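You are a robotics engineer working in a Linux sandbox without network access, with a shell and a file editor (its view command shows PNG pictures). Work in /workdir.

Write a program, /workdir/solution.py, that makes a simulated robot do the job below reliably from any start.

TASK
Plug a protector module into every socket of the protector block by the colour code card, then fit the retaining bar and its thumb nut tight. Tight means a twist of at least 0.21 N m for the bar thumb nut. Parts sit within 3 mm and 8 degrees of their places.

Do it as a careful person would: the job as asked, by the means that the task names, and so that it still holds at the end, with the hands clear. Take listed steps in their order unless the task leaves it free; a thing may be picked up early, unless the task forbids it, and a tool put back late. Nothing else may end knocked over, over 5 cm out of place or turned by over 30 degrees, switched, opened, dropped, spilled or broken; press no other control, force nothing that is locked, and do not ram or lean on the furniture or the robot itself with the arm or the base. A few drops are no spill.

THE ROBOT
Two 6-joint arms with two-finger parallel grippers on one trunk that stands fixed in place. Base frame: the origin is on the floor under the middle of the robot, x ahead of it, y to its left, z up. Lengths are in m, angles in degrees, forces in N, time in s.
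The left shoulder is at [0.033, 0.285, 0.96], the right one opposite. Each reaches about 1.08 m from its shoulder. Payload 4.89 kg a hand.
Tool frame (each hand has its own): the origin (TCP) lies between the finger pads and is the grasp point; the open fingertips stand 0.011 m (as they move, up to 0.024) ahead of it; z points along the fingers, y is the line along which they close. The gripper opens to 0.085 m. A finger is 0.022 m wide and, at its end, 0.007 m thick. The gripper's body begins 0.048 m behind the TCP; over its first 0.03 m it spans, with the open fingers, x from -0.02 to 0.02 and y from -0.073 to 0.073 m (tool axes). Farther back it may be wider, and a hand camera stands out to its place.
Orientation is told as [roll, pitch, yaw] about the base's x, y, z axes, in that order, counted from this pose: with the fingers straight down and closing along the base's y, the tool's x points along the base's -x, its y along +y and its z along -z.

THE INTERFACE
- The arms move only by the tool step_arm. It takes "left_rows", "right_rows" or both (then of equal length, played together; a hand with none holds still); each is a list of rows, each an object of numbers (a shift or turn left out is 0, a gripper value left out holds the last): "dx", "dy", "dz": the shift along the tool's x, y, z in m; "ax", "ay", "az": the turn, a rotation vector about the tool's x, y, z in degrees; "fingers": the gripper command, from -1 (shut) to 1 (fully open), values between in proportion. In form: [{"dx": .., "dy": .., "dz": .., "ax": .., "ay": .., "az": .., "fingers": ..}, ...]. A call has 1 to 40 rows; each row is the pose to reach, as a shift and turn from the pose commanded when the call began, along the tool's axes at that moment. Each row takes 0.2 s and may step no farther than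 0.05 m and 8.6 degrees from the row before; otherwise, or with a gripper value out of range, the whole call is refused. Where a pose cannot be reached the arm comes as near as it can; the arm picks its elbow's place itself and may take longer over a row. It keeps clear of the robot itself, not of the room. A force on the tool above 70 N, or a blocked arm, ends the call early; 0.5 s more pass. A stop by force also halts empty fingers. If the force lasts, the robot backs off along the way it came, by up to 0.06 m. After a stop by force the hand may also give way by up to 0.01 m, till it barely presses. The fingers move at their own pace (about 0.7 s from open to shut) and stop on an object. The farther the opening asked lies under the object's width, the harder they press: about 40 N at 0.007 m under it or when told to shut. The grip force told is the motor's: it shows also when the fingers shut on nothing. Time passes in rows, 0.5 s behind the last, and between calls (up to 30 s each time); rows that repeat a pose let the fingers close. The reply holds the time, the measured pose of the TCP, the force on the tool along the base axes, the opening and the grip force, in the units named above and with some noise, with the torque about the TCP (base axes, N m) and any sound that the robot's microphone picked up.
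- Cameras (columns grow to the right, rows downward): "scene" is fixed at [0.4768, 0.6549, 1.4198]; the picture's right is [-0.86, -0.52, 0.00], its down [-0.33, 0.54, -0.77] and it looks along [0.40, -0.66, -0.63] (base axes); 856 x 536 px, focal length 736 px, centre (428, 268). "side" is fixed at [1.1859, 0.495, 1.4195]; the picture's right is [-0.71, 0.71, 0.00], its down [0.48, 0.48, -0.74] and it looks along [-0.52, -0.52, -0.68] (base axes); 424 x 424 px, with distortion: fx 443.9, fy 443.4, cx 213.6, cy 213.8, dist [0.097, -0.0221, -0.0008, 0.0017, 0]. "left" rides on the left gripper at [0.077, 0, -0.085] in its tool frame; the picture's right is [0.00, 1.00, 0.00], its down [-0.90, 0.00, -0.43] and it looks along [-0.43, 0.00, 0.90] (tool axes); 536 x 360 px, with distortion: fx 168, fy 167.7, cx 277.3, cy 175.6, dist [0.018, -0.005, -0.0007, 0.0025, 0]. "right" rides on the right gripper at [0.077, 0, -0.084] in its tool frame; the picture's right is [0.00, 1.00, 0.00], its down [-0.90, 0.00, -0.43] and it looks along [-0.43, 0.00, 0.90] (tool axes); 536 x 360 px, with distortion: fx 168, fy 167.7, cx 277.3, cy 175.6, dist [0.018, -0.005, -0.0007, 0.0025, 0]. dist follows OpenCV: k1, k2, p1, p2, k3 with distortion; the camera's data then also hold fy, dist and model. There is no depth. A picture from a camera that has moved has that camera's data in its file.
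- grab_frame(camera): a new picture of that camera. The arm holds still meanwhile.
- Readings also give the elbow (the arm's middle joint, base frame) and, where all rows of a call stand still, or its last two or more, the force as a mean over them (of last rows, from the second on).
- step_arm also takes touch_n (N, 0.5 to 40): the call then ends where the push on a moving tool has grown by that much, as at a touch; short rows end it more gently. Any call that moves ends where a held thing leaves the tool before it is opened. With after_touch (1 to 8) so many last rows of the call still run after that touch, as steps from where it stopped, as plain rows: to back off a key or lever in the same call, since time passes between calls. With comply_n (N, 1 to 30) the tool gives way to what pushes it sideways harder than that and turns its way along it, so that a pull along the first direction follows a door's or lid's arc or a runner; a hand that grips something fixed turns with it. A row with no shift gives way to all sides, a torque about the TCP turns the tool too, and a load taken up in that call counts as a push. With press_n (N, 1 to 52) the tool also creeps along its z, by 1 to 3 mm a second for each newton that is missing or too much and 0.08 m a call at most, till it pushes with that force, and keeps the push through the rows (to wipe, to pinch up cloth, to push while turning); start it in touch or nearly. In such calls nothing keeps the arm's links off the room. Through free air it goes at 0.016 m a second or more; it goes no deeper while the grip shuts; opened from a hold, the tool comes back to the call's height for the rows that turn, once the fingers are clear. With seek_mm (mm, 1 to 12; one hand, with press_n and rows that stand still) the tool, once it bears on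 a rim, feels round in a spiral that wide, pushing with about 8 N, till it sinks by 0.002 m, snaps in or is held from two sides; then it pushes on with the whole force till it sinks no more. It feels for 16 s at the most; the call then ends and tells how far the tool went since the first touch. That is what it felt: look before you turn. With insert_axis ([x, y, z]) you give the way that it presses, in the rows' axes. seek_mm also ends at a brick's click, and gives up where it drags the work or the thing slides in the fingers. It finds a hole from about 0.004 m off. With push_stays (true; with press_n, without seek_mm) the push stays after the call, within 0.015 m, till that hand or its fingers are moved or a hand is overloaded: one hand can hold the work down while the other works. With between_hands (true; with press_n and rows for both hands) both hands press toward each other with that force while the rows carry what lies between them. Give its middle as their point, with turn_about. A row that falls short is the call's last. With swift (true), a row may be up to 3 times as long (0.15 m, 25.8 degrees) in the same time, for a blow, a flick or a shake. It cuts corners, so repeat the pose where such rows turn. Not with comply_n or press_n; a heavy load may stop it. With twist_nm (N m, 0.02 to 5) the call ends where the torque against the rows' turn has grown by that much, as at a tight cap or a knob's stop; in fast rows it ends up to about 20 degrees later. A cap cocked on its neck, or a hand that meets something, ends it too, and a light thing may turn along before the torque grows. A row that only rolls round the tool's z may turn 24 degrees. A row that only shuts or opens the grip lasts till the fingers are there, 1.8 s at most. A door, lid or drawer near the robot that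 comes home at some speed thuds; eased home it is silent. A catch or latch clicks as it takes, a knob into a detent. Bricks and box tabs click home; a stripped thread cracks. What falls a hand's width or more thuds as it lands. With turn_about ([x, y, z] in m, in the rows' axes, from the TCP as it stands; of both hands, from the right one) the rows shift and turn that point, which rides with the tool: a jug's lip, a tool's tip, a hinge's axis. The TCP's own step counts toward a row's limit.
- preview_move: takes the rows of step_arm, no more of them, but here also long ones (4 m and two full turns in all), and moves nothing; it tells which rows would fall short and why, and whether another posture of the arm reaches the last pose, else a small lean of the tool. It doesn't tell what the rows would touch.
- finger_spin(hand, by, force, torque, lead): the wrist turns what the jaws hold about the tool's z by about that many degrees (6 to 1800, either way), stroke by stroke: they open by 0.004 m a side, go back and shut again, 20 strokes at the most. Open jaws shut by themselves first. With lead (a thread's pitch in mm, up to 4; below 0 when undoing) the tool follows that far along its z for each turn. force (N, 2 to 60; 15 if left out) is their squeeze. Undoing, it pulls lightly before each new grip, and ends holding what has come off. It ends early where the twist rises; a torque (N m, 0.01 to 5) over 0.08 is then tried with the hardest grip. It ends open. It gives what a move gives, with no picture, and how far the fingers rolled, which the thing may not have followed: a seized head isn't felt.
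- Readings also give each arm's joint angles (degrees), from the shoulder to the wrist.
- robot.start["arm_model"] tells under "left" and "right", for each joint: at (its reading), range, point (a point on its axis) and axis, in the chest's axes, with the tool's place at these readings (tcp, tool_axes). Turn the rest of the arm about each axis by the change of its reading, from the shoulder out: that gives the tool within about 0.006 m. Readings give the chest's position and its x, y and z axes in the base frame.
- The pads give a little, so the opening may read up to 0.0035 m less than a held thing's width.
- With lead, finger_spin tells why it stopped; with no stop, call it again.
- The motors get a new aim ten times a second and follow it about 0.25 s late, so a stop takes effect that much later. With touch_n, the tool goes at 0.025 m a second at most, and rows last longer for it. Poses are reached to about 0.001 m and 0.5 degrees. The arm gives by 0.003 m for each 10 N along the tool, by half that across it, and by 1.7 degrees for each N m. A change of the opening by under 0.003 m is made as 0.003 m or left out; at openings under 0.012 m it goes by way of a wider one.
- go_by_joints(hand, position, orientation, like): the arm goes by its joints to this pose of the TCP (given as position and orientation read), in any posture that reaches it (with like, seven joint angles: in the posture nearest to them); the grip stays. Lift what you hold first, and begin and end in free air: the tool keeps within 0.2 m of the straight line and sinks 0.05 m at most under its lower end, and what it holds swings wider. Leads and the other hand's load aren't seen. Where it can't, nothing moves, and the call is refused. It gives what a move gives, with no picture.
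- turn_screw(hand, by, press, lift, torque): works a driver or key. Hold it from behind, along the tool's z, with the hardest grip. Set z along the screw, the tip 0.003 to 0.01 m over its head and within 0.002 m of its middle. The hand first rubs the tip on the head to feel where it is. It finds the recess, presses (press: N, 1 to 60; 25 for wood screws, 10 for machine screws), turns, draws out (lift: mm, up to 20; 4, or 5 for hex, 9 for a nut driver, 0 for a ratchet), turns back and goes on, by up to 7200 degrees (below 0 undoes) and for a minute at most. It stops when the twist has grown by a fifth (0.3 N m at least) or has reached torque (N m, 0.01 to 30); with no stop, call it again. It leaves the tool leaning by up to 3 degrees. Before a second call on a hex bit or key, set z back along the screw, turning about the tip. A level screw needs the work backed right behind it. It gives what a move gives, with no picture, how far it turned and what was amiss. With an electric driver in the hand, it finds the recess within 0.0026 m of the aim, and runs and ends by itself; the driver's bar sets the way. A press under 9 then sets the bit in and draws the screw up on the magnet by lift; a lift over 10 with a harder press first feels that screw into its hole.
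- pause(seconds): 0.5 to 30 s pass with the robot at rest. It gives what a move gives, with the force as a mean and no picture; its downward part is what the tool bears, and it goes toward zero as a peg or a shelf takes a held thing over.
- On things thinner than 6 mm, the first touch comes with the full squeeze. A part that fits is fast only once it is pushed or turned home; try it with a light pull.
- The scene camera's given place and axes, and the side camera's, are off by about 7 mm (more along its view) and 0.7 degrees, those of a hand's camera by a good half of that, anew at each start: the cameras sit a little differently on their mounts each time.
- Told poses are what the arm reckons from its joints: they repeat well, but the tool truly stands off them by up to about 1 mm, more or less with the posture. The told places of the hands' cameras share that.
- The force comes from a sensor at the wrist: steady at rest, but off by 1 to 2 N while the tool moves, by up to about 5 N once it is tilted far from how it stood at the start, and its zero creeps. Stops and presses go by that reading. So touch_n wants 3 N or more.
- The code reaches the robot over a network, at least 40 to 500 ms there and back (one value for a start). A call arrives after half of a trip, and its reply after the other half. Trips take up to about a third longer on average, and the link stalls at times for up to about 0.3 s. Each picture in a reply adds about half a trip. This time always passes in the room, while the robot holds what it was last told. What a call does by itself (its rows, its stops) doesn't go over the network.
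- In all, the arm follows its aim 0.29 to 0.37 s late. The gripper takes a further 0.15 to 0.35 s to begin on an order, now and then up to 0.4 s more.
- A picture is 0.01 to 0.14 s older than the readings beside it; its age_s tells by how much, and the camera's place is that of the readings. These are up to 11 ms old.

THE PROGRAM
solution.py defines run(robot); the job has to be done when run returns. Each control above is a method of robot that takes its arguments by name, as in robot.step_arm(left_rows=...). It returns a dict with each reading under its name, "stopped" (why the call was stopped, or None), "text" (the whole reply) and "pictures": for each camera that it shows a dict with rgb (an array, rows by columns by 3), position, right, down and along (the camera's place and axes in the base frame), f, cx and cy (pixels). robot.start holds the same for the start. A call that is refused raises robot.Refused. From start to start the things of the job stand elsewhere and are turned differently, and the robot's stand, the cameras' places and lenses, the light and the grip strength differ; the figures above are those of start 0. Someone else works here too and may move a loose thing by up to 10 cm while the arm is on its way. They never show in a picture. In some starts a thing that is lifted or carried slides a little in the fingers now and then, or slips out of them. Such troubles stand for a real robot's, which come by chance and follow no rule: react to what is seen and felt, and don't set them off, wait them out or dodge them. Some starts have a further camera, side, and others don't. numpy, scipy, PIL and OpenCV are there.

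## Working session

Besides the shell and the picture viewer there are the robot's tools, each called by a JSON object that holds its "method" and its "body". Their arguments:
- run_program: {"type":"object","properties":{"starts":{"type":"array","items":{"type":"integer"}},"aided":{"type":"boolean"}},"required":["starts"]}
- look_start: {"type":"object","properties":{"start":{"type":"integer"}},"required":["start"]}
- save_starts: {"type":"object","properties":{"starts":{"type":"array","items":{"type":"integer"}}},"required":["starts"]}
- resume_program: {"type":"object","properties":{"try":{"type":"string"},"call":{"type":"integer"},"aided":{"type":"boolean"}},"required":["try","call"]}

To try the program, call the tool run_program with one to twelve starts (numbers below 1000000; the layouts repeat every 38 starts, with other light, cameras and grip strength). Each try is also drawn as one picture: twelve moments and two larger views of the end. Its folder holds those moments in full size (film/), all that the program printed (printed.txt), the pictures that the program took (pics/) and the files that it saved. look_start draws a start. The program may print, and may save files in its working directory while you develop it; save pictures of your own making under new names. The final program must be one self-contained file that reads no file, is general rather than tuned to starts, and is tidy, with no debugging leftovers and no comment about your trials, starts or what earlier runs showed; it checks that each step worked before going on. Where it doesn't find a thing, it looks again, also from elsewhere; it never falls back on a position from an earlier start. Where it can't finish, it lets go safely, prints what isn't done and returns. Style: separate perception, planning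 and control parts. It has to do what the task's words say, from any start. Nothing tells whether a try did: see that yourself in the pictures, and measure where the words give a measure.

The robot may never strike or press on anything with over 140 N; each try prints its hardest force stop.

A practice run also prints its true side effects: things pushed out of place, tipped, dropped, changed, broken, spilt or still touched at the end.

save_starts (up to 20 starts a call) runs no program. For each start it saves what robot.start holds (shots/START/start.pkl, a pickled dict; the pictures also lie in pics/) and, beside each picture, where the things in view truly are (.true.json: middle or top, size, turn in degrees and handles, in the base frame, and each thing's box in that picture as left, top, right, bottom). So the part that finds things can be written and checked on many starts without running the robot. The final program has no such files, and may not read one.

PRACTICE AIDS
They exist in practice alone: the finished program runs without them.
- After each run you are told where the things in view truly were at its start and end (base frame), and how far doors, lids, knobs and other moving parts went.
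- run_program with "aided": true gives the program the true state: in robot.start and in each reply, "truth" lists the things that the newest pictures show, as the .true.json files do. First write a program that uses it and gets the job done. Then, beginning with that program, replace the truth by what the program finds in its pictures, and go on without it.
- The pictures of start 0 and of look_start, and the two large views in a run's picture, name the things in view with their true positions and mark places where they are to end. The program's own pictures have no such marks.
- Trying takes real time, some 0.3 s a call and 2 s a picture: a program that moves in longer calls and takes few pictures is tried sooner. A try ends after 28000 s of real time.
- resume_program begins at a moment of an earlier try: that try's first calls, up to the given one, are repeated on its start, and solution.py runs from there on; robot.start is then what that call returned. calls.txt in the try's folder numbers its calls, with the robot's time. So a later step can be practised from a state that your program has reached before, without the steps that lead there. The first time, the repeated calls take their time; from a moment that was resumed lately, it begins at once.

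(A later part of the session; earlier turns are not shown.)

```bash
cd /workdir && cat src/44_grasps.py src/46_shove.py
```

```text
# ---- Ways to hold the things, and places to put them ----

@dataclass(eq=False)
class Grasp:
    """A way to pinch a thing."""
    style: str
    tool: np.ndarray  # the tool's pose in the thing's frame
    up: np.ndarray  # the thing's axis from which the fingers come
    width: float
    cost: float
    exact: bool  # whether the thing sits squarely on the pads
    squeeze: float = 12 * MM  # how far under the width the fingers are sent
    lands: bool = False  # whether the fingertips are set down on the thing before they shut


def pinches(style, point, closings, up, width, room, tilts, offsets=(0,), rolls=(0,), cost=0,
            exact=True, **options):
    """Grasps about a point of a thing, with that much room for the tips beyond it (in mm).

    A tilt turns the hand about the closing line, camera upward, and a roll leans it along that
    line. An offset moves the hand across the closing line.
    """
    grasps = []
    for closing, tilt, offset, roll in itertools.product(closings, tilts, offsets, rolls):
        tool = (shift(*np.multiply(point, MM)) @ frame(closing, -up) @ shift(offset * MM)
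                @ turn("x", roll) @ turn("y", tilt))
        along, across, ahead = np.abs(up @ tool[:3, :3])
        depth = (room - 11 * along - (width / 2 + 10) * across) / ahead
        grasps.append(Grasp(style, tool @ shift(z=depth * MM - fingertip(width * MM)), up,
                            width * MM, cost + tilt ** 2 / 40 + roll ** 2 / 3 + offset ** 2 / 10,
                            exact and not roll, **options))
    return grasps


def biting(solid, grasps):
    """Those grasps whose pads both meet enough of a solid; the less they do, the dearer."""
    pad = np.array([(x, 0, -z) for x in np.arange(-10.5, 11) for z in np.arange(0.5, 20)]) * MM
    kept = []
    for grasp in grasps:
        pads = (grasp.tool @ shift(0, side * (grasp.width / 2 - 2 * MM), fingertip(grasp.width))
                for side in (1, -1))
        area = min(solid.contains(apply(pose, pad)).sum() for pose in pads)
        if area >= 10:
            kept.append(replace(grasp, cost=grasp.cost + 400 / area))
    return kept


def slanting(style, point, closing, side, width, room):
    """Grasps for a thing that leans, from half way between a side and either end."""
    return [grasp for end in (UP, -UP) for grasp in pinches(
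        style, point, [closing, -closing], unit(side + end), width, room, range(-30, 31, 15),
        (0, -8, 8), (0, -12, 12), cost=20, exact=False)]


LEANS, SPREAD = range(-30, 31, 10), range(-10, 11, 5)
LIGHTLY = dict(exact=False, squeeze=4.5 * MM)
GRASPS = {
    Module: biting(
        MODULE,
        pinches("handle", (0, 0, 30), [Y], UP, 7, 10, [0], lands=True)
        + pinches("handle", (0, 0, 30), [Y], UP, 7, 10, range(10, 51, 10), [5], lands=True)
        + pinches("handle", (0, 0, 30), [Y], UP, 7, 10, (-10, -20, -30), [-5], cost=8, lands=True)
        + pinches("edges", (0, 0, 6), [X, -X], Y, 20, 6, LEANS, (0, -5, 5))
        + pinches("edges", (0, 0, 10), [X, -X], Y, 20, 6.5, LEANS, (0, -7, 7, -13, 13),
                  (0, -7, 7, -14, 14), exact=False)
        + pinches("faces", (0, 0, 6), [Y, -Y], X, 16, 8, LEANS, (0, -5, 5), (0, -14, 14))
        + pinches("tab", (0, 0, 34), [X, -X], Y, 19, 3, LEANS, SPREAD, cost=15, exact=False)
        + pinches("tab", (0, 0, 34), [X, -X], Y, 19, 6.5, LEANS, SPREAD, (0, -7, 7, -14, 14),
                  cost=15, exact=False)
        + pinches("tab", (0, 0, 34), [Y, -Y], X, 7, 8, LEANS, cost=15, exact=False)
        + pinches("tab", (0, 0, 34), [X], UP, 19, 2, LEANS, (0, -7, 7), cost=15, exact=False)
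        + slanting("edges", (0, 0, 10), X, Y, 20, 2) + slanting("faces", (0, 0, 10), Y, X, 16, 2)
        + slanting("tab", (0, 0, 32), X, Y, 19, 2) + slanting("tab", (0, 0, 32), Y, X, 7, 2)
        + pinches("shoulder", (0, 6, 10), [UP, -UP], Y, 20, 2.5, LEANS, SPREAD, (0, -4, 4),
                  cost=15, lands=True, **LIGHTLY)
        + pinches("ends", (0, 0, 14.5), [UP, -UP], Y, 47, 6.5, LEANS, SPREAD, (0, -5, 5), **LIGHTLY)
        + pinches("ends", (0, 0, 14.5), [UP, -UP], X, 47, 8, LEANS, (0, -7, 7), **LIGHTLY)),
    Bar: (
        pinches("end", (111, 0, 3), [Y], UP, 28, 11, range(-24, 25, 12))
        + pinches("end", (111, 0, 3), [Y], UP, 28, 14.5, (36, 48))
        + pinches("end", (111, 0, 3), [Y], UP, 28, 11, (36, 48), cost=15)
        + pinches("end", (111, 0, 3), [Y], UP, 28, 2, (0, 8), cost=20)
        + pinches("end", (111, 0, 3), [Y], UP, 28, 12, range(-15, 46, 15), rolls=(-8, -4, 4, 8),
                  cost=120)
        + [grasp for x in range(-96, 97, 8) for grasp in pinches(
            "middle", (x, 0, 3), [Y], UP, 28, 2.2, range(-36, 49, 12), cost=60 + abs(x),
            exact=False)]),
    Nut: (
        pinches("head", (0, 0, 19.5), [Y], UP, 27.5, 10, range(-30, 41, 10))
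        + pinches("head", (0, 0, 19.5), [Y], UP, 27.5, 4, [0], cost=10)
        + pinches("hub", (0, 0, 1), [X, -X], Y, 14, 8, LEANS[1:-1], (0, -4, 4))
        + pinches("rim", (0, 0, 22), [X, -X], Y, 27.5, 7, LEANS[1:-1], (0, -5, 5), (0, -10, 10))
        + pinches("foot", (0, 0, 4), [Y], -UP, 14, 5, LEANS[1:-1])
        + slanting("rim", (0, 0, 19.5), X, Y, 27.5, 3)),
}
HAND_OVERS = {"edges": "handle", "faces": "handle", "hub": "head", "foot": "rim"}
SPINNING_GRASP, = pinches("head", (0, 0, 19.5), [Y], UP, 27.5, 6, [0])


@dataclass(eq=False)
class Seat:
    """A place for a thing on the block or on the holder."""
    support: type
    offset: np.ndarray  # the pose of what sits there, in the support's frame
    depth: float = 0.0  # how far a thing is guided on its way in; zero for open ground
    snaps: bool = False  # whether it takes a firm push
    cost: float = 0.0

    def pose(self, world):
        return world.one(self.support).pose @ self.offset

    def vacant(self, thing, world):
        support, room = world.one(self.support), -MM if self.depth else 2.5 * MM
        return support and thing.solid.at(self.pose(world)).gap(
            world.shapes([thing, support])) >= room

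    def crowds(self, things, world):
        return any(distance(thing.pose, self.pose(world)) < 0.075 for thing in things)

    def holds(self, thing, world):
        return thing.offset(self.pose(world)) < 2.5 * MM and thing.fast == self.snaps


SOCKET_SEATS = [Seat(Block, socket, 9 * MM, snaps=True) for socket in SOCKETS]
BAR_SEAT = Seat(Block, shift(z=21 * MM), 17 * MM)
NUT_SEAT = Seat(Block, shift(z=33 * MM), 3 * MM)  # at the start of the thread
NUT_HOME = Seat(Block, shift(z=27 * MM))  # down on the bar
THREAD_PITCH = 1 * MM

# Where a thing can be put down to be taken again, by the other hand or with another grasp.
SHELF = [level(x * MM, y * MM, 0, yaw)
         for x in (-42, 0, 42) for y in (-21, 21) for yaw in (-90, 90)]
RELAYS = {
    Module: ([Seat(Holder, pocket, 6 * MM) for pocket in POCKETS]
             + [Seat(Holder, spot @ lie) for spot in SHELF for lie in (ON_FACE, ON_EDGE)]
             + [Seat(Holder, spot @ ON_PINS, cost=60) for spot in SHELF]),
    Bar: [Seat(Holder, shift(y=y * MM)) for y in (-40, 0, 40)],
    Nut: [Seat(Holder, spot @ lie) for spot in SHELF for lie in (ON_FOOT, ON_RIM)],
}


@dataclass(frozen=True)
class Step:
    """A hand takes hold of a thing or, if a seat is given, puts it there."""
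    thing: Thing
    hand: str
    grasp: Grasp
    seat: Seat = None

    @property
    def kind(self):
        return self.thing, self.hand, self.grasp.style, self.seat


@dataclass(order=True)
class Access:
    """How a step is done: with which of the thing's like poses, and how far the fingers open."""
    cost: float
    pose: np.ndarray = field(compare=False, default=None)
    opening: float = 0.0
    giver: np.ndarray = field(compare=False, default=None)  # the other tool, in a hand-over


class Router:
    """Finds the steps that bring a thing to a seat: straight, from hand to hand or by a relay."""

    HAND_OVER, RELAY, FAILURE, CROWDING = 30, 45, 25, 150  # on the scale of the grasps' costs

    def __init__(self, planner):
        self.planner, self.world = planner, planner.world
        self.failures = Counter()

    def next_step(self, goals):
        """The first step of the cheapest route; None if there is no route."""
        route = self.route(goals)
        note("route", route)
        return route[0] if route else None

    def set_aside(self, thing):
        """The next step in putting a thing down on the holder."""
        return self.next_step({seat: [thing] for seat in RELAYS[type(thing)]})

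    def make_room(self, things, kind):
        """The first step in taking the nearest thing of a kind from beside some things, if any."""
        hemmed = union(thing.shape() for thing in things)
        gaps = {other: other.shape().gap(hemmed, 0.06) for other in self.world.all(kind)
                if other not in things and not isinstance(other.support, Holder)}
        steps = (self.set_aside(other) for other in sorted(gaps, key=gaps.get) if gaps[other] < 0.06)
        return next(filter(None, steps), None)

    def clearing(self):
        """The tool's pose that has the held thing, turned as it is, on the holder's freest spot."""
        hold, holder = self.world.hold, self.world.one(Holder)
        shape, others = hold.thing.shape(), self.world.shapes([holder])
        foot = np.r_[shape.corners().mean((0, 1))[:2], shape.bottom()]
        tool = hold.thing.pose @ hold.grasp.tool
        solid, rooms = shape + hand_solid(hold.grasp.width).at(tool), []
        for spot in SHELF if holder else ():
            move = shift(*apply(holder.pose, spot[:3, 3]) - foot)
            if np.isfinite(self.planner.arms[hold.hand].strain(raised(move @ tool, 0.06))):
                rooms.append(Fit(solid.at(move).gap(others) - abs(spot[0, 3]) / 10, move @ tool))
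        return max(rooms).pose if rooms else None

    def awkwardness(self, step):
        return step.grasp.cost + self.effort(step)

    def route(self, goals):
        """The cheapest steps that fill one of the goals, a dict from seats to fitting things."""
        queue, order, done = [], itertools.count(), set()

        def offer(cost, steps, checked=False):
            heapq.heappush(queue, (cost, next(order), steps, checked))

        things = dict.fromkeys(itertools.chain(*goals.values()))
        seats = {thing: self.seats(thing, goals) for thing in things}
        for thing, costs in seats.items():
            ends = [seat for seat in costs if seat in goals]
            least = min((costs[seat] for seat in ends), default=np.inf)
            for seat in ends:
                costs[seat] -= least  # counted at the first step, which shortens the search
            if not self.world.hold:
                for hand, grasp in itertools.product(HANDS, GRASPS[type(thing)]):
                    offer(least + grasp.cost, [Step(thing, hand, grasp)])
            elif thing is self.world.hold.thing:
                offer(least, [self.world.hold], checked=True)
        while queue:
            cost, _, steps, checked = heapq.heappop(queue)
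            last = steps[-1]
            state = (last.thing.name, last.seat or (last.hand, last.grasp))
            if state in done or np.isinf(cost):
                continue
            if not checked:
                offer(cost + self.effort(*steps[:-3:-1]), steps, checked=True)
            elif last.seat in goals:
                return steps[1:] if self.world.hold else steps
            else:
                done.add(state)
                for extra, step in self.sequels(last, seats[last.thing]):
                    offer(cost + extra, steps + [step])
        return None

    def sequels(self, last, seats):
        """The steps that may follow one, each with the least that it costs."""
        thing, grasp = last.thing, last.grasp
        if last.seat:
            for hand, other in itertools.product(HANDS, GRASPS[type(thing)]):
                yield other.cost, Step(thing, hand, other)
            return
        for seat, extra in seats.items():
            if grasp.exact or not seat.depth:
                yield extra, Step(thing, last.hand, grasp, seat)
        for other in GRASPS[type(thing)]:
            if grasp.exact and other.style == HAND_OVERS.get(grasp.style):
                yield self.HAND_OVER + other.cost, Step(thing, OTHER[last.hand], other)

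    def seats(self, thing, goals):
        """The vacant goals and relays that a thing may go to, each with its cost.

        Goals beside a loose module come last, so as not to hem that in. Of the others, those far
        from the holder come first, so that little has to be carried over filled ones.
        """
        world, source = self.world, self.world.one(Holder) or thing
        loose = [other for other in world.all(Module) if other is not thing and not other.fast]
        costs = {seat: self.CROWDING * seat.crowds(loose, world)
                 - 60 * distance(seat.pose(world), source.pose)
                 for seat in goals if thing in goals[seat] and seat.vacant(thing, world)}
        return costs | {seat: self.RELAY + seat.cost
                        for seat in RELAYS[type(thing)] if seat.vacant(thing, world)}

    def effort(self, step, before=None):
        """What a step costs after another, over its least; infinite if it cannot be done."""
        if step.seat:
            access = self.access(step, step.seat.pose(self.world))
        elif before is None:
            access = self.access(step, step.thing.pose)
        elif before.seat:
            access = self.access(step, before.seat.pose(self.world))
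        else:
            access = self.meeting(before, step)
        failures = self.failures[step.kind]
        return access.cost + self.FAILURE * failures if failures < 4 else np.inf

    def access(self, step, pose, joints=None):
        """The best way for the fingers to come to, or leave, the step's thing at a pose."""
        thing, grasp, arm = step.thing, step.grasp, self.planner.arms[step.hand]
        poses, best = pose @ thing.symmetries, Access(np.inf)
        poses = poses[poses[:, 2, :3] @ grasp.up > 0.55]
        if not len(poses):
            return best
        tools = poses @ grasp.tool
        laden = finger_solid(grasp.width) + thing.solid.at(inv(grasp.tool))
        rise = distance(tools[0], self.planner.hover(tools[0], laden))
        costs = arm.strain([tools, raised(tools, rise)]).max(0) + 5 * norm(pose[:3, 3] - arm.base)
        if joints is not None:
            costs += 0.03 * np.nan_to_num(np.abs(arm.joints(tools) - joints).max(-1))
        if np.isinf(costs).all():
            return best
        neighbours, obstacles = self.world.shapes([thing]), self.world.obstacles(0, [thing])
        bite = box(22, grasp.width / MM, (-38, 0)).at(shift(z=fingertip(grasp.width)))
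        alike = union(other.shape() for other in self.world.all(Module) if other is not thing)
        for k in np.argsort(costs):
            for play in (5 * MM, 3 * MM, 1.5 * MM):
                opening = grasp.width + 2 * play
                if (costs[k] + self.risk(play) < best.cost
                        and hand_solid(opening).at(tools[k]).gap(obstacles, 2 * MM) > 0.4 * MM
                        and bite.at(tools[k]).gap(alike, 2 * MM) > MM):
                    room = finger_solid(opening).at(raised(tools[k], 3 * MM)).gap(neighbours, play)
                    best = min(best, Access(costs[k] + self.risk(room), poses[k], opening))
        return best

    @staticmethod
    def risk(room):
        return 80 * max(0, 1 - room / (4.5 * MM)) ** 2

    def meeting(self, giver, taker):
        """Where two hands meet, low over the work, to pass a thing from one grasp to another."""
        held = giver.grasp.tool
        x, y, _ = np.mean([thing.place for thing in self.world.all((Block, Holder))], 0)
        choices = np.array(list(itertools.product(
            (0, 0.02, 0.06, 0.1), (0, 0.01, 0.02, 0.03), (0, -20, 20), (0, 20, 40))))
        side = turn("z", 180 * (giver.hand == "left")) @ DOWN
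        spots = np.array([level(x + 0.02 - back, y, self.world.bench + 0.09 + up, yaw)
                          @ turn("y", -pitch) @ side for back, up, yaw, pitch in choices])
        opening, best = taker.grasp.width + 14 * MM, Access(np.inf)
        for flip in taker.thing.symmetries:
            taken = flip @ taker.grasp.tool
            solids = hand_solid(giver.grasp.width).at(held), hand_solid(opening).at(taken)
            room = Boxes.gap(*solids, 5 * MM)
            if room < MM:
                continue
            poses = spots @ inv(frame(held[:3, 2] - taken[:3, 2], held[:3, 2] + taken[:3, 2]))
            costs = (self.planner.arms[giver.hand].strain(poses @ held)
                     + self.planner.arms[taker.hand].strain(poses @ taken)
                     + np.abs(choices) @ (100, 200, 0.1, 0.1) + self.risk(room) / 2)
            for k in np.argsort(costs):
                if costs[k] < best.cost and union(solids).at(poses[k]).gap(
                        self.world.obstacles(LOW_CLUTTER), 0.012) > 0.01:
                    best = Access(costs[k], poses[k] @ flip, opening, poses[k] @ held)
        return best


@dataclass
class Shove:
    """A push that slides a thing over the ground."""
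    thing: Thing
    hand: str
    start: np.ndarray  # the tool's poses
    end: np.ndarray
    pose: np.ndarray  # where the thing is expected afterward


class Shover:
    """Plans a short push, with shut fingers, for a thing that is hemmed in or lies too far off."""

    COST, HOPELESS, MOST_TRIES = 70, 2000, 5

    def __init__(self, router):
        self.router, self.planner, self.world = router, router.planner, router.world
        self.tries = Counter()

    def plan(self, things, step=None):
        """The push that best eases taking one of the things; None unless well worth it.

        The step is how one of them can be taken as they are.
        """
        best, things = None, [thing for thing in things if self.tries[thing] < self.MOST_TRIES]
        least = self.router.awkwardness(step) - self.COST if step else np.inf
        for thing, length in itertools.product(things, np.arange(20, 71, 10) * MM):
            for point, way, pose in list(thing.shoves(length)):
                cost = 400 * length
                if (cost < least and self.free(thing, pose)
                        and (stroke := self.stroke(thing, point, way, length))):
                    cost += self.ease(thing, pose, least - cost)
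                    if cost < least:
                        best, least = Shove(thing, *stroke, pose), cost
        return best

    @contextlib.contextmanager
    def supposing(self, thing, pose):
        actual = thing.pose
        self.world.move(thing, pose)
        yield
        self.world.move(thing, actual)

    def free(self, thing, pose):
        """Whether a thing can slide to a pose, along what it touches, and may be left there."""
        group = self.world.group(thing)
        others = [other.shape() for other in self.world.things if other not in group]

        def gaps():
            body = union(member.shape() for member in group)
            return np.array([body.gap(other, 5 * MM) for other in others])

        touching = np.maximum(gaps() - 0.5 * MM, -4 * MM)
        for share, room in ((0.5, -MM), (1, 4 * MM)):
            with self.supposing(thing, between(thing.pose, pose, share)):
                if (self.world.inset(thing.place) < 0.01 or any(member.astray() for member in group)
                        or (gaps() < np.minimum(room, touching)).any()):
                    return False
        return True

    def ease(self, thing, pose, limit):
        """The cost of taking a thing at a pose. Where there is no way, the nearer the better."""
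        least = self.HOPELESS * min(norm(pose[:3, 3] - arm.base)
                                    for arm in self.planner.arms.values())
        with self.supposing(thing, pose):
            for hand, grasp in itertools.product(HANDS, GRASPS[type(thing)]):
                if grasp.cost < min(least, limit, self.COST):
                    least = min(least, self.router.awkwardness(Step(thing, hand, grasp)))
        return least

    def stroke(self, thing, point, way, length):
        """The hand, and its first and last pose, that best push a thing at a point; or None."""
        body, others = thing.shape(), self.world.obstacles(0, self.world.group(thing))
        ground = body.bottom() if thing.support else self.world.bench
        shut, least, best = hand_solid(0), np.inf, None
        for along, across, yaw in itertools.product(range(-32, 33, 8), range(-20, 21, 10),
                                                    range(0, 360, 90)):
            tool = (shift(*point) @ frame(np.cross(UP, way), UP) @ turn("y", along)
                    @ turn("x", across) @ turn("z", yaw) @ DOWN @ shift(z=-fingertip(0)))
            tool = raised(tool, ground + 3 * MM - finger_solid(0).at(tool).bottom())
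            while (gap := shut.at(tool).gap(body)) < 5 * MM:
                tool = raised(tool, gap - 6 * MM, way)
            poses = [raised(tool, share * (length + gap), way) for share in np.linspace(0, 1, 5)]
            for hand, arm in self.planner.arms.items():
                cost = (arm.strain([*poses, self.planner.hover(tool, shut)]).max()
                        + abs(along) / 2 + abs(across))
                if cost < least and all(shut.at(pose).gap(others, 3 * MM) > MM for pose in poses):
                    least, best = cost, (hand, poses[0], poses[-1])
        return best
```

```bash
cd /workdir && grep -A25 "INJECT green module handle \[ 0.84" runs/020_start6/out.txt | cut -c1-200; echo; grep -B12 "INJECT green module handle \[ 0.84" runs/020_start6/out.txt | cut -c1-200; echo ------; grep -B14 -A14 "INJECT blue" runs/020_start26/out.txt | cut -c1-200; cat dev/tc.py
```

```text
INJECT green module handle [ 0.84 -0.01  0.82]
   #464 rm>place>arrive>travel>glide>follow>play the held thing left the tool {}
   #465 arrive>travel>glide>check_hold>grip>play None {'heard': 'thud'}
Trying again: the green module slipped out of the right hand.
   #498 t1599 studied green module 0.44/119 moved [-225.8  142.7  -61.    -3.3    1.5  175.4] err(35.2 36.3 17.0 -5.5° tilt 131) 1
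 #510 t1636 route green module [ 0.93 -0.07  0.75] L:handle+50>S5
   #512 t1650 confirm module holder 0.84/312 moved [ 0.3 -0.4  0.   0.   0.  -0.1] err(-0.6 -0.0 0.1 0.0° tilt 0)
   #512 t1650 confirm green module 0.76/43 moved [0.7 0.  0.  0.  0.  1.4] err(-0.5 -0.6 0.6 1.4° tilt 0)
   #516 t1659 closed in green module -0.6
   #517 t1665 took green module -0.2 err(-0.5 -0.6 0.6 0.4° tilt 0)
 #518 t1667 route green module [ 0.93 -0.07  0.8 ]>S5
   #520 t1670 confirm protector block 0.78/227 moved [ 0.9 -0.1  0.   0.   0.  -0.1] err(0.4 -0.7 0.1 -0.3° tilt 0)
   #520 t1670 held green module 0.00/0 moved [ 0.  0. -0. -0.  0. -0.] err(-0.0 -0.6 -0.5 0.5° tilt 0)
   #523 t1679 sunk green module -0.1 snap (0, 0) err(0.3 -0.8 -0.5 -0.1° tilt 2)
 #525 t1682 route blue module [0.93 0.05 0.75] L:tab-20>shelf R:edges L:handle>S12
   #527 t1690 confirm blue module 0.77/71 moved [ 0.9  0.  -0.4 -0.   0.3 -0. ] err(-1.0 0.6 0.1 1.6° tilt 90)
   #530 t1697 closed in blue module -0.2
   #531 t1698 took blue module 1.0 err(0.0 0.6 0.1 0.6° tilt 90)
 #532 t1701 route blue module [0.93 0.05 0.79]>shelf R:edges L:handle>S12
   #534 t1706 confirm module holder 0.89/331 moved [-0.2  0.5  0.   0.   0.   0.1] err(-0.1 0.2 0.1 0.1° tilt 0)
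   #536 t1711 sunk blue module -0.0  (0, 0) err(0.2 0.0 0.1 0.3° tilt 90)
 #538 t1715 route blue module [ 0.86 -0.03  0.77] R:edges L:handle>S12
   #541 t1725 confirm module holder 0.87/356 moved [-0.5 -0.3  0.   0.   0.   0.1] err(-0.4 0.6 0.1 0.2° tilt 0)
   #541 t1725 confirm blue module 0.79/71 moved [-0.   0.   0.7  0.  -0.3 -0. ] err(-0.5 0.4 0.1 -0.1° tilt 90)
   #543 t1730 closed in blue module -0.1
   #544 t1731 took blue module 0.0 err(-0.5 0.4 0.1 -0.1° tilt 90)

   #441 t1481 closed in black module -2.5
   #442 t1482 took black module -0.2 err(0.2 1.3 0.1 -0.1° tilt 46)
 #444 t1486 route black module [0.89 0.08 0.83]>S3
   #447 t1495 confirm protector block 0.82/355 moved [-0.1  0.7  0.   0.   0.   0.2] err(0.3 0.2 0.1 -0.2° tilt 0)
   #447 t1495 held black module 0.00/0 moved [-0. -0.  0. -0.  0. -0.] err(-0.5 0.8 -0.5 0.0° tilt 1)
   #450 t1504 sunk black module 0.2 snap (0, 0) err(0.5 0.3 -0.2 -0.1° tilt 1)
 #452 t1508 route green module [ 0.93 -0.11  0.75] R:handle+20>P L:handle>S5
   #455 t1518 confirm module holder 0.85/436 moved [-0.5 -0.   0.   0.   0.  -0.1] err(-0.2 0.3 0.1 0.1° tilt 0)
   #455 t1518 confirm green module 0.73/35 moved [ 0.1  0.3  0.   0.   0.  -0.6] err(0.1 0.1 0.6 -0.5° tilt 0)
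   #461 t1529 closed in green module 0.6
   #462 t1531 took green module 0.2 err(0.1 0.1 -0.4 0.5° tilt 0)
 #463 t1533 route green module [ 0.93 -0.11  0.8 ]>P L:handle>S5
INJECT green module handle [ 0.84 -0.01  0.82]
------
   #291 t676 closed in blue module -0.0
   #292 t677 took blue module 0.0 err(0.3 0.8 0.5 -0.2° tilt 90)
 #293 t679 route blue module [0.86 0.02 0.81] L:handle>S12
   #299 t696 closed in blue module -1.4
   #300 t697 took blue module 0.2 err(0.5 -0.6 -0.5 0.1° tilt 45)
 #302 t700 route blue module [0.9  0.13 0.83]>S12
   #305 t709 confirm protector block 0.80/489 moved [-0.2 -0.2  0.   0.   0.  -0.1] err(0.0 -0.1 0.5 0.1° tilt 0)
   #305 t709 held blue module 0.71/19 moved [ 0.  -0.   0.3 -0.   0.9  0.1] err(0.3 -0.5 0.9 0.2° tilt 0)
   #307 t716 sunk blue module 0.1 snap (0, 0) err(0.4 -0.2 0.1 0.2° tilt 1)
 #309 t719 route blue module [ 0.96 -0.01  0.75] R:shoulder-30>shelf R:edges+10 L:handle+10>S10
   #312 t731 confirm blue module 0.67/48 moved [-0.8  0.  -0.  -0.  -0.4  0. ] err(-0.1 0.7 0.5 -1.2° tilt 90)
   #315 t737 closed in blue module -0.9
   #316 t738 took blue module 0.4 err(-1.1 0.7 0.5 -1.2° tilt 94)
 #317 t740 route blue module [ 0.96 -0.01  0.79]>shelf R:edges+10 L:handle+10>S10
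INJECT blue module shoulder [ 0.86 -0.02  0.82]
   #318 rm>place>arrive>travel>glide>follow>play the held thing left the tool {'heard': 'thud'}
Trying again: the blue module slipped out of the right hand.
   #348 t791 studied blue module 0.39/255 moved [-193.   -42.5  -18.7   61.2  -73.    40. ] err(159.5 -205.3 -14.5 11.7° tilt 0) 1
   #361 t819 studied blue module 0.40/301 moved [-237.5  -40.4   98.6   50.7  -51.7   70.3] err(199.6 -81.9 -12.0 6.9° tilt 0) 1
   #382 t860 studied blue module 0.39/331 moved [-247.8  -71.1    7.4  -86.5   32.2  -68.6] err(195.5 -177.4 -23.3 44.5° tilt 0) 1
 #385 t875 route None
   #413 t919 studied blue module 0.40/314 moved [-195.7  -44.3  -19.2    9.2  -51.1   85.5] err(162.2 -195.3 -11.8 -15.5° tilt 0) 1
   #425 t940 studied blue module 0.38/286 moved [-242.   -43.3  119.5   85.1  -97.5   58.2] err(202.6 -73.6 -14.3 -9.6° tilt 0) 1
   #437 t967 studied blue module 0.45/113 moved [-134.7  -60.2  365.3  -70.   -62.3  -74.8] err(94.5 10.6 -3.5 0.6° tilt 0) 2
   #447 t981 studied blue module 0.11/301 moved [-173.   -29.3  452.6  -78.2   98.5   26.4] err(128.5 88.5 23.9 1.6° tilt 0) 2
   #469 t1033 studied blue module 0.17/246 moved [-200.6  -30.8  340.4   -4.9 -125.3 -124.1] err(161.8 -15.9 26.1 -85.3° tilt 0) 3
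   #479 t1046 studied blue module -0.17/362 moved [-353.6  -66.1  353.6   26.3    0.2   81.1] err(310.9 10.6 -27.8 32.9° tilt 0) 3
 #479 t1046 route None
   #507 t1094 studied blue module 0.41/315 moved [-204.3  -72.6  -18.6  -41.2   15.9   58.4] err(166.6 -193.9 -21.8 -44.3° tilt 0) 1
from lg import *
L=load(sys.argv[1]);a,b=map(int,sys.argv[2:4])
for e in L:
    if a<=e['n']<=b and e['kind']=='call':
        r=e['read'];h='left' if 'left_rows' in e['kw'] or e['kw'].get('hand')=='left' else 'right';rows=e['kw'].get(h+'_rows')
        print(e['n'],'t%.1f'%r['time'],e['where'][-38:],h[0],rows and (rows[0],round((rows[1].get('fingers',np.nan)+1)*42.5,1)),np.array(r[h+'_position'])*1e3,r[h+'_force'],'w',r[h+'_grip_width'],r[h+'_finger_force'],(r['stopped'] or '')[:50],r.get('heard',''))
```

```bash
cd /workdir && cat src/25_things.py
```

```text
# ---- The things of the job ----

class Thing:
    """Something on the bench. It may sit on a support, and then moves with that."""

    name, solid = "thing", Boxes()
    colour, coloured = None, Boxes()  # the colour by which it stands out, and the part that has it
    symmetries = np.array([np.eye(4), turn("z", 180)])
    sure = 0.6  # the score of a fit from which on the thing counts as seen

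    def __init__(self, pose):
        self.pose, self.support = pose, None
        self.fast = False  # whether it has snapped into its seat

    @property
    def place(self):
        return self.pose[:3, 3]

    def shape(self):
        return self.solid.at(self.pose)

    def offset(self, pose):
        """How far the thing is from a pose, at its worst corner and by its nearest like pose."""
        corners = self.solid.at(pose).corners()
        return min(norm(self.solid.at(like).corners() - corners, axis=2).max()
                   for like in self.pose @ self.symmetries)

    def edges(self, pose, eye):
        """The edges that the thing shows at a pose to an eye."""
        return silhouette(self.solid, pose, eye, "any")

    def sightings(self, world, pictures, around):
        """Pairs of a fit and a support for this thing, about a pose on the bench."""
        return []

    def shoves(self, length):
        """Ways to push the thing that far: the point pushed, the direction and the pose after."""
        middle = self.shape().corners().mean((0, 1))
        for bearing in range(0, 360, 15):
            way = turn("z", bearing)[:3, 0]
            yield middle, way, raised(self.pose, length, way)

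    def astray(self):
        """Whether the thing is farther from where it was found than it may be left."""
        return False


class Block(Thing):
    """Twelve sockets, each labelled with a service, and three posts for the bar."""

    name, solid = "protector block", BLOCK
    marks = np.concatenate([
        rectangle(*np.divide(BLOCK_FACE, MM), "any", 4),
        placed(rectangle(3.2, 7, "black"),
               *(socket @ shift(x * MM) for socket in SOCKETS for x in (-4.5, 4.5)))])

    def edges(self, pose, eye):
        return placed(self.marks, pose)

    def sightings(self, world, pictures, around):
        top = raised(around, BLOCK_HEIGHT) @ turn("z", yaw_of(self.pose))
        found = find_flat(pictures, block_pattern, top, 0.55, range(-60, 61, 3), 2 * MM, 6)
        yield world.best_fit(self, pictures, [pose for _, pose in found]), None

    def read(self, pictures):
        """The service printed at each socket; None unless all are clear."""
        words = [read_service(pictures, self.pose @ shift(*np.array(label_places(socket)[1]) * MM),
                              29.6, BLOCK_POSTS.at(self.pose)) for socket in SOCKETS]
        return words if all(words) else None


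class Card(Thing):
    """Tells the colour of module for each service."""

    name, solid, sure = "colour code card", CARD, 0.52
    marks = np.concatenate([
        rectangle(*np.divide(CARD_SIZE, MM), "any", 8),
        placed(rectangle(27, 22, "black", 4), *(shift(x * MM, y * MM) for x, y in SWATCHES))])

    def edges(self, pose, eye):
        return placed(self.marks, pose @ CARD_FACE)

    def sightings(self, world, pictures, around):
        """The card is taken to face the robot more or less."""
        facing = np.degrees(np.arctan2(around[1, 3], around[0, 3])) - 90
        planes = [around @ turn("z", facing + yaw) @ shift(y=depth) @ CARD_FACE
                  for yaw in range(-48, 49, 8) for depth in np.arange(0.02, 0.26, 0.02)]
        for picture in pictures:
            _, face = max((find_flat([picture], card_pattern, plane, (0.8, 0.15), [0], 3 * MM)[0]
                           for plane in planes), key=lambda found: found[0])
            middle = picture.on_level(picture.project(face[:3, 3]), world.bench + CARD_FACE[2, 3])
            pose = level(*middle[:2], world.bench, yaw_of(face))
            yield world.fit(self, pictures, level_slack(pose, 12 * MM, 8), pose), None

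    def read(self, pictures):
        """The colour printed beside each service; None unless all are clear."""
        face = self.pose @ CARD_FACE
        code = {read_service(pictures, face @ shift((x + 51.5) * MM, y * MM), 65):
                colour_at(pictures, apply(face, np.array([[x, y, 0]]) * MM)) for x, y in SWATCHES}
        return code if set(code) == set(SERVICES) and set(code.values()) == set(COLOURS) else None


class Holder(Thing):
    """Has the modules in its pockets; its top also serves as a shelf."""

    name, solid = "module holder", HOLDER
    marks = np.concatenate([
        rectangle(170, 124, "any", 8),
        placed(rectangle(22, 18, "any", 3), *(shift(*pocket[:2, 3]) for pocket in POCKETS))])

    def edges(self, pose, eye):
        return placed(self.marks, pose)

    def sightings(self, world, pictures, around):
        top = raised(around, HOLDER_HEIGHT) @ turn("z", yaw_of(self.pose))
        found = find_flat(pictures, holder_pattern, top, 0.85, range(-88, 92, 4), 2 * MM, 8,
                          world.shapes(world.group(self)))
        yield world.best_fit(self, pictures, [pose for _, pose in found]), None


class Bar(Thing):
    """A flat bar with a hole for each of the block's posts."""

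    name, solid, colour = "retaining bar", BAR, "hole"
    marks = np.concatenate([
        rectangle(250, 28, "any", 6), placed(circle(8, "black"), *POSTS),
        placed(edge((125, -13, 0), (125, 13, 0), (1, 0, 0), "any"), *Thing.symmetries)])

    def edges(self, pose, eye):
        return placed(self.marks, pose @ BAR_TOP)

    def sightings(self, world, pictures, around):
        """The bar is taken to lie level wherever that fits about as well as any other way."""
        free = self.by_holes(world, pictures, around)
        flat = world.best_fit(self, pictures, [
            level(*free.pose[:2, 3], world.bench + height, yaw_of(free.pose))
            for height in (0, REST_HEIGHT, HOLDER_HEIGHT)
            if abs(free.pose[2, 3] - world.bench - height) < 3.5 * MM])
        yield flat if flat.score > free.score - 0.08 else free, None

    def by_holes(self, world, pictures, around):
        """The best fit for a bar that lies anyhow, from any two of its holes."""
        holes, poses = world.volume(self, pictures, around[:3, 3], 0.44, 2.5 * MM).spots(1.5), []
        for first, second in itertools.permutations(holes, 2):
            way = unit(second - first)
            poses += [shift(*first) @ frame(np.cross(UP, way), UP - way[2] * way) @ shift(ahead)
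                      @ turn("x", roll) @ inv(BAR_TOP)
                      for ahead in (0, POST_PITCH) for roll in range(-75, 76, 25)
                      if abs(norm(second - first) - POST_PITCH - ahead) < 4 * MM]
        return max((world.free_fit(self, pictures, pose) for pose in poses),
                   default=Fit(0.0, self.pose))

    def shoves(self, length):
        """Pushed at one end, the bar swings about the far saddle of its rest."""
        for flip, side in itertools.product(self.symmetries, (1, -1)):
            saddle, lever = self.pose @ flip @ shift(-77 * MM), 185 * MM
            swing = saddle @ turn("z", side * np.degrees(length / lever)) @ inv(saddle)
            yield apply(saddle, lever * X), side * saddle[:3, 1], swing @ self.pose


class Rest(Thing):
    """Lies hidden under the waiting bar and slides with it."""

    name, solid = "bar's rest", REST

    def __init__(self, pose):
        super().__init__(pose)
        self.home = pose

    def edges(self, pose, eye):
        return np.zeros((0, 4, 3))

    def astray(self):
        return distance(self.pose, self.home) > 35 * MM or angle(self.pose, self.home) > 20


class Nut(Thing):
    """Goes on the stud of the block's middle post."""

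    name, solid, colour, coloured, sure = "thumb nut", NUT, "brass", NUT, 0.45
    symmetries = np.array([turn("z", yaw) for yaw in range(0, 360, 15)])

    def edges(self, pose, eye):
        return np.concatenate([silhouette(NUT, pose, eye, "brass"),
                               placed(circle(5, "black"), pose, pose @ NUT_TOP)])

    def sightings(self, world, pictures, around):
        for ground, span, support in world.grounds(around):
            poses = [shift(*spot[:2], ground[2, 3]) @ lie
                     for spot in dark_spots(pictures, raised(ground, 22 * MM), span, world.shapes())
                     if any(colour_at([p], spot + Boxes.SIGNS * 4 * MM) == "brass"
                            for p in pictures)
                     for lie in (ON_FOOT, ON_HEAD)]
            yield world.best_fit(self, pictures, poses, 10 * MM, 0), support


class Module(Thing):
    """Stands in a pocket of the holder or lies loose; it fits a socket either way round."""

    solid, coloured = MODULE, MODULE_CASE
    core = np.array([(x, 0, z) for x in (-5, 0, 5) for z in (11, 17, 24, 31)]) * MM

    def __init__(self, pose, colour):
        super().__init__(pose)
        self.colour, self.name = colour, f"{colour} module"

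    def edges(self, pose, eye):
        return np.concatenate([silhouette(MODULE_CASE, pose, eye, self.colour),
                               silhouette(MODULE_PINS, pose, eye, "brass", MODULE)])

    def sightings(self, world, pictures, around):
        holder, others = world.one(Holder), union(module.shape() for module in world.all(Module))
        for pose in holder.pose @ POCKETS if holder else ():
            if (MODULE.at(pose).gap(others) > 0
                    and colour_at(pictures, apply(pose, self.core), others) == self.colour):
                yield world.fit(self, pictures, level_slack(pose, MM, 0), pose), holder
        known = world.shapes()
        for ground, span, support in world.grounds(around):
            spots = dark_spots(pictures, raised(ground, 12 * MM), span, known)
            for spot in sorted(spots, key=lambda spot: norm(spot - self.place)):
                if colour_at(pictures, spot + Boxes.SIGNS * 2 * MM, known) == self.colour:
                    yield self.lying(world, pictures, spot, ground[2, 3]), support

    def lying(self, world, pictures, spot, height):
        """The best fit for a module that lies about a spot, on ground of that height."""
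        known = world.shapes()
        nearest = sorted((p for p in pictures if p.shows(spot[None], known)[0]),
                         key=lambda p: norm(p.eye - spot))

        def best(fits):
            return max((found for found in fits if MODULE.at(found.pose).gap(known) > -3.5 * MM),
                       default=Fit(0.0, self.pose))

        rough = best(world.fit(self, nearest[:3], slack(13 * MM, 16, shift(*spot)),
                               level(*spot[:2], height, yaw) @ ON_FACE)
                     for yaw in range(0, 360, 30))
        if rough.score < 0.25:
            return rough
        foot = rough.pose @ inv(ON_FACE)
        return best(world.fit(self, nearest[:5], slack(8 * MM, 12, foot), foot @ flip @ lie)
                    for flip in self.symmetries for lie in (ON_FACE, ON_EDGE))


class World:
    """What is known of the bench: its height, the things on it, and the thing in a hand."""

    def __init__(self):
        self.bench = BENCH_HEIGHT
        self.things = []
        self.missing = []  # things to be looked for, each about its last pose
        self.absent = []  # things that were looked for in vain
        self.hold = None  # the step by which a hand holds a thing
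        self.seen = np.zeros((0, 3))  # points of the bench where things of the job have been

    def all(self, kind):
        return [thing for thing in self.things if isinstance(thing, kind)]

    def one(self, kind):
        return next(iter(self.all(kind)), None)

    def group(self, thing):
        """A thing and all that rides on it."""
        return [thing] + [other for other in self.things if other.support is thing]

    def move(self, thing, pose):
        change = pose @ inv(thing.pose)
        for member in self.group(thing):
            member.pose = change @ member.pose

    def put(self, thing, pose, support=None):
        self.forget(thing)
        self.move(thing, pose)
        thing.support = support
        self.things.append(thing)
        self.seen = np.r_[self.seen, thing.shape().corners().reshape(-1, 3)]

    def forget(self, thing):
        self.things = [other for other in self.things if other is not thing]
        self.missing = [other for other in self.missing if other is not thing]
        self.absent = [other for other in self.absent if other is not thing]

    def lose(self, thing):
        self.forget(thing)
        self.missing.append(thing)
        thing.fast = False

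    def lift(self, hold):
        self.hold, hold.thing.fast = hold, False
        self.forget(hold.thing)
        for member in self.group(hold.thing):
            member.support = None

    def strays(self):
        """The loose modules that lie on the block or against it."""
        block = union(block.shape() for block in self.all(Block))
        return [module for module in self.all(Module)
                if not module.fast and module.shape().gap(block) < 3 * MM]

    def inset(self, point):
        """How far a point lies inside the part of the bench where things have been."""
        outline = cv2.convexHull(self.seen[:, :2].astype(np.float32))
        return cv2.pointPolygonTest(outline, tuple(map(float, point[:2])), True)

    def shapes(self, ignore=()):
        return union(thing.shape() for thing in self.things if thing not in ignore)

    def obstacles(self, floor, ignore=()):
        """The known things, a floor that high on the bench, and the clutter beyond the work."""
        solid = box(6000, 6000, (-100, floor / MM))
        if len(self.seen):
            right, (far, left, _) = self.seen[:, 1].min() / MM - 130, self.seen.max(0) / MM + 100
            tall = (0, TALL_CLUTTER / MM)
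            solid += (box((far, 3000), 6000, tall) + box(6000, (left, 3000), tall)
                      + box(6000, (-3000, right), tall))
        return self.shapes(ignore) + solid.at(shift(z=self.bench))

    def grounds(self, around):
        """The level squares where a small thing may lie: middle, span and whose top it is."""
        return [(around, 0.5, None)] + [(thing.pose, 0.24, thing)
                                        for thing in self.all((Holder, Block))]

    def fit(self, thing, pictures, freedom, pose=None):
        """Fits a thing, together with what rides on it, from its own or another pose."""
        group = self.group(thing)
        seats = [(member, inv(thing.pose) @ member.pose) for member in group]
        body = union(member.solid.at(seat) for member, seat in seats).grown(-0.4 * MM)

        def outline(at, picture):
            rows = np.concatenate([member.edges(at @ seat, picture.eye) for member, seat in seats])
            return rows[body.at(at).hit(picture.eye, rows[:, 0] - picture.eye) > 0.995]

        return fit(pictures, outline, thing.pose if pose is None else pose, freedom,
                   self.shapes(group))

    def best_fit(self, thing, pictures, poses, reach=4 * MM, degrees=3):
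        return max((self.fit(thing, pictures, level_slack(pose, reach, degrees), pose)
                    for pose in poses), default=Fit(0.0, thing.pose))

    def free_fit(self, thing, pictures, pose):
        """Fits a thing with freedom in all directions; sinking into others counts against it."""
        corners = thing.solid.corners()
        reaches = [3 * MM] * 3 + [0.2] + [min(0.2, 0.012 / np.ptp(corners[..., 0]))] * 2
        for order in ((0, 1, 2, 3, 4, 5), (2, 4, 5, 0, 1, 3)):
            middle = pose @ shift(*corners.mean((0, 1)))
            found = self.fit(thing, pictures, [(middle, np.diag(reaches)[k]) for k in order], pose)
            pose = found.pose
        others = self.obstacles(0, [thing.support, *self.group(thing)])
        found.score += 25 * min(0, thing.solid.at(pose).gap(others) + MM)
        return found

    def volume(self, thing, pictures, point, span, step):
        """Where the pictures show the colour of a missing thing, about a point."""
        alike = union(other.shape() for other in self.things if other.colour == thing.colour)
        return Volume(pictures, thing.colour, shift(*point[:2], self.bench), span, step,
                      self.shapes(), alike)

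    def make_out(self, thing, pictures, spot, count=12):
        """The best fit for a missing thing about a spot, in any attitude."""
        volume = self.volume(thing, pictures, spot, 0.12, 2 * MM)
        spot = min(volume.spots(), key=lambda other: norm(other - spot), default=spot)
        best = max(self.free_fit(thing, pictures, pose)
                   for pose in volume.poses(thing.coloured, spot, count))
        return max(best, self.free_fit(thing, pictures, best.pose))

    def under(self, pose):
        """The thing that would support something at a pose; None for the bench."""
        return next((base for base in self.all((Block, Holder))
                     if base.shape().hit(pose[:3, 3], -UP) < np.inf), None)

    def recognise(self, pictures, point):
        """Puts in place each missing thing that the pictures show about a point."""
        unseen = set()
        for thing in list(self.missing):
            if thing.name not in unseen:
                sightings = thing.sightings(self, pictures, shift(*point[:2], self.bench))
                if not any(self.accept(thing, *sighting) for sighting in sightings):
                    unseen.add(thing.name)

    def accept(self, thing, found, support):
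        """Puts a missing thing at a fitted pose if that is convincing; tells whether it is."""
        whole = len(thing.edges(found.pose, found.pose[:3, 3] + (0.05, 0.05, 0.2)))
        others = self.shapes([support, *self.group(thing)])
        convincing = (found.score > thing.sure and found.count > 1.2 * whole
                      and thing.solid.at(found.pose).gap(others) > -6 * MM)
        if convincing:
            self.put(thing, found.pose, support)
        return convincing
```

```bash
cd /workdir/dev && cat logger.py | head -90 && cat slips.py && cat f4.py
```

```text
# ---- development logging ----
import sys as _sys, pickle as _pk, time as _time, traceback as _tb
np.set_printoptions(suppress=True,precision=2,linewidth=200)
_LOG=[];_STATE={'truth':None,'n':0}
_call0,_init0=Rig.call,Job.__init__
def _where(): return '>'.join(f.name for f in _tb.extract_stack()[:-2] if f.filename.endswith('solution.py') and not f.name.startswith(('_','<','run')))
def _snap():
    w=_STATE['job'].world;d=lambda t:(type(t).__name__,getattr(t,'colour',None),t.pose.copy(),type(t.support).__name__)
    h=w.hold
    return dict(bench=w.bench,things=[d(t) for t in w.things],missing=[d(t) for t in w.missing],hold=h and (d(h.thing),h.hand,h.grasp.style,h.grasp.tool.copy(),h.grasp.width))
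def _call(self,control,**kw):
    t=_time.time();s=_call0(self,control,**kw);r=self.reading
    if r.get('truth'):_STATE['truth']=r['truth']
    _STATE['n']+=1
    _LOG.append(dict(n=_STATE['n'],kind='call',control=control,kw={k:(v if not k.endswith('_rows') else (len(v),v[-1])) for k,v in kw.items()},where=_where(),real=_time.time()-t,read={k:v for k,v in r.items() if k not in('pictures','text')}))
    odd={k:v for k,v in r.items() if 'reach' in k or k=='heard' and v!='snap'}
    if odd or s and 'as much as was asked' not in s: print('   #%d'%_STATE['n'],_where()[-40:],s,odd)
    return s
def _frame(self,camera):
    r=self.robot.grab_frame(camera=camera);_STATE['n']+=1
    if r.get('truth'):_STATE['truth']=r['truth']
    _STATE['data']=r['pictures'][camera];return _STATE['data']
def _pic(self,camera):
    t=_time.time();p=Picture(_frame(self,camera),camera,self.pose(camera),self.opening(camera),self.mounts);d=dict(_STATE['data']);d['rgb']=cv2.imencode('.png',d['rgb'])[1]
    _LOG.append(dict(n=_STATE['n'],kind='pic',cam=camera,data=d,tool=p.tool,opening=p.opening,mounts=dict(self.mounts),truth=_STATE['truth'],where=_where(),time=self.reading['time'],real=_time.time()-t,world=_snap()))
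    return p
def _init(self,robot): _STATE['job']=self;_init0(self,robot)
Rig.call,Rig.picture,Job.__init__=_call,_pic,_init
_TRUE=dict(Block=('protector block',.006),Card=('card',.05),Holder=('holder',-.01),Bar=('retaining bar',.003),Nut=('nut',.0125),Module=('protector module',.0145))
def _err(thing,pose):
    n,z=_TRUE.get(type(thing).__name__,('?',0));q=apply(pose,(0,0,z));T=[t for t in _STATE['truth'] or () if n in t['name']]
    if not T: return ''
    t=min(T,key=lambda t:norm(t['centre']-q));return 'err(%.1f %.1f %.1f %.1f° tilt %s)'%(*((q-t['centre'])*1000),(yaw_of(pose)-t['yaw']+90)%180-90,t['tilt'])
def _desc(st):
    t=st.grasp.tool;til=np.degrees(np.arcsin(st.grasp.up@t[:3,0]));rol=np.degrees(np.arcsin(st.grasp.up@t[:3,1]))
    if st.seat: return '>'+('S%d'%(SOCKET_SEATS.index(st.seat)+1) if st.seat in SOCKET_SEATS else 'block' if st.seat.support is Block else 'P' if st.seat.depth else 'shelf')
    return ' %s:%s%s%s'%(st.hand[0].upper(),st.grasp.style,'%+.0f'%til if abs(til)>1 else '','r%.0f'%rol if abs(rol)>1 else '')
def note(what,*a):
    j=_STATE['job'];o=[]
    if what=='route': o=[a[0] and '%s %s%s'%(a[0][0].thing.name,a[0][0].thing.place.round(3),''.join(map(_desc,a[0])))]
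    elif what=='traceback': o=[_tb.format_exc()]
    elif what=='labels': o=[''.join(s[0] for s in a[0])]
    elif what=='surveyed': o=['bench %.4f'%j.world.bench,*['\n      %s %s'%(t.name,_err(t,t.pose)) for t in j.world.things if t.support is None],'absent',[t.name for t in j.world.absent]]
    else:
        for v in a: o.append(v.name if isinstance(v,Thing) else '%.2f/%d moved %s %s'%(v.score,v.count,(motion_of(inv(a[0].pose)@v.pose)*[1e3,1e3,1e3,57.3,57.3,57.3]).round(1),_err(a[0],v.pose)) if isinstance(v,Fit) else v)
        if what in('sunk','took','spun'): o.append(_err(a[0],a[0].pose))
    print('' if what=='route' else '  ','#%d t%.0f'%(_STATE['n'],j.rig.reading['time']),what,*o)
_run0=run
def run(robot):
    out=_sys.stdout;_sys.stdout=open('out.txt','w',buffering=1);t=_time.time();_STATE['truth']=robot.start.get('truth')
    _LOG.append(dict(n=0,kind='start',start=robot.start))
    try:_run0(robot)
    except Exception: _tb.print_exc(file=_sys.stdout)
    finally:
        print('real',round(_time.time()-t),'cpu',round(_time.process_time()));_pk.dump(_LOG,open('log.pkl','wb'));_sys.stdout=out
from lg import *
for d in rundirs(sys.argv[1]):
    if not os.path.exists(d+'/log.pkl'): continue
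    try: L=load(d)
    except Exception: continue
    C=[e for e in L if e.get('kind')=='call' and 'where' in e]
    for i,e in enumerate(C):
        if 'left the tool' in (e['read']['stopped'] or ''):
            j=max(k for k in range(i) if 'take>grip' in C[k]['where'] or k==0);h='left' if 'left_rows' in e['kw'] else 'right'
            print(d[-12:],e['n'],'calls since grip',i-j,'dt %.1f'%(e['read']['time']-C[j]['read']['time']),'w %.0f'%(1e3*C[j]['read'][h+'_grip_width']),e['where'].split('perform>')[-1][:-18],'moved',(np.subtract(e['read'][h+'_position'],C[j]['read'][h+'_position'])*1e3).round())
from lg import *
import sol
sol.note=lambda *a:None
L=load('019_start1001')
E=[e for e in L if e['kind']=='pic' and 'inspect' in e['where']]
w=world_from(E[0]['world'])
for m in w.all(Module): m.fast=True
bar=w.one(Bar);w.one(Rest).support=None
w.put(bar,level(.914,-.03,w.bench,-87))
pl=Planner(L[0]['start'],w,{});r=Router(pl)
A=sorted(((r.awkwardness(Step(bar,h,g)),h,g.style,tuple((g.tool[:3,3]*1000).round()),tuple(g.tool[:3,2].round(2)),g.exact) for h in HANDS for g in GRASPS[Bar]))
for a in A[:8]: print(np.round(a[0]),a[1],a[2],*map(np.array,a[3:]))
t=time.time();R=r.route({BAR_SEAT:[bar]});print(time.time()-t)
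for s in R or (): print(s.hand,s.grasp.style,s.grasp.cost,s.seat and s.seat.offset[:3,3])
```

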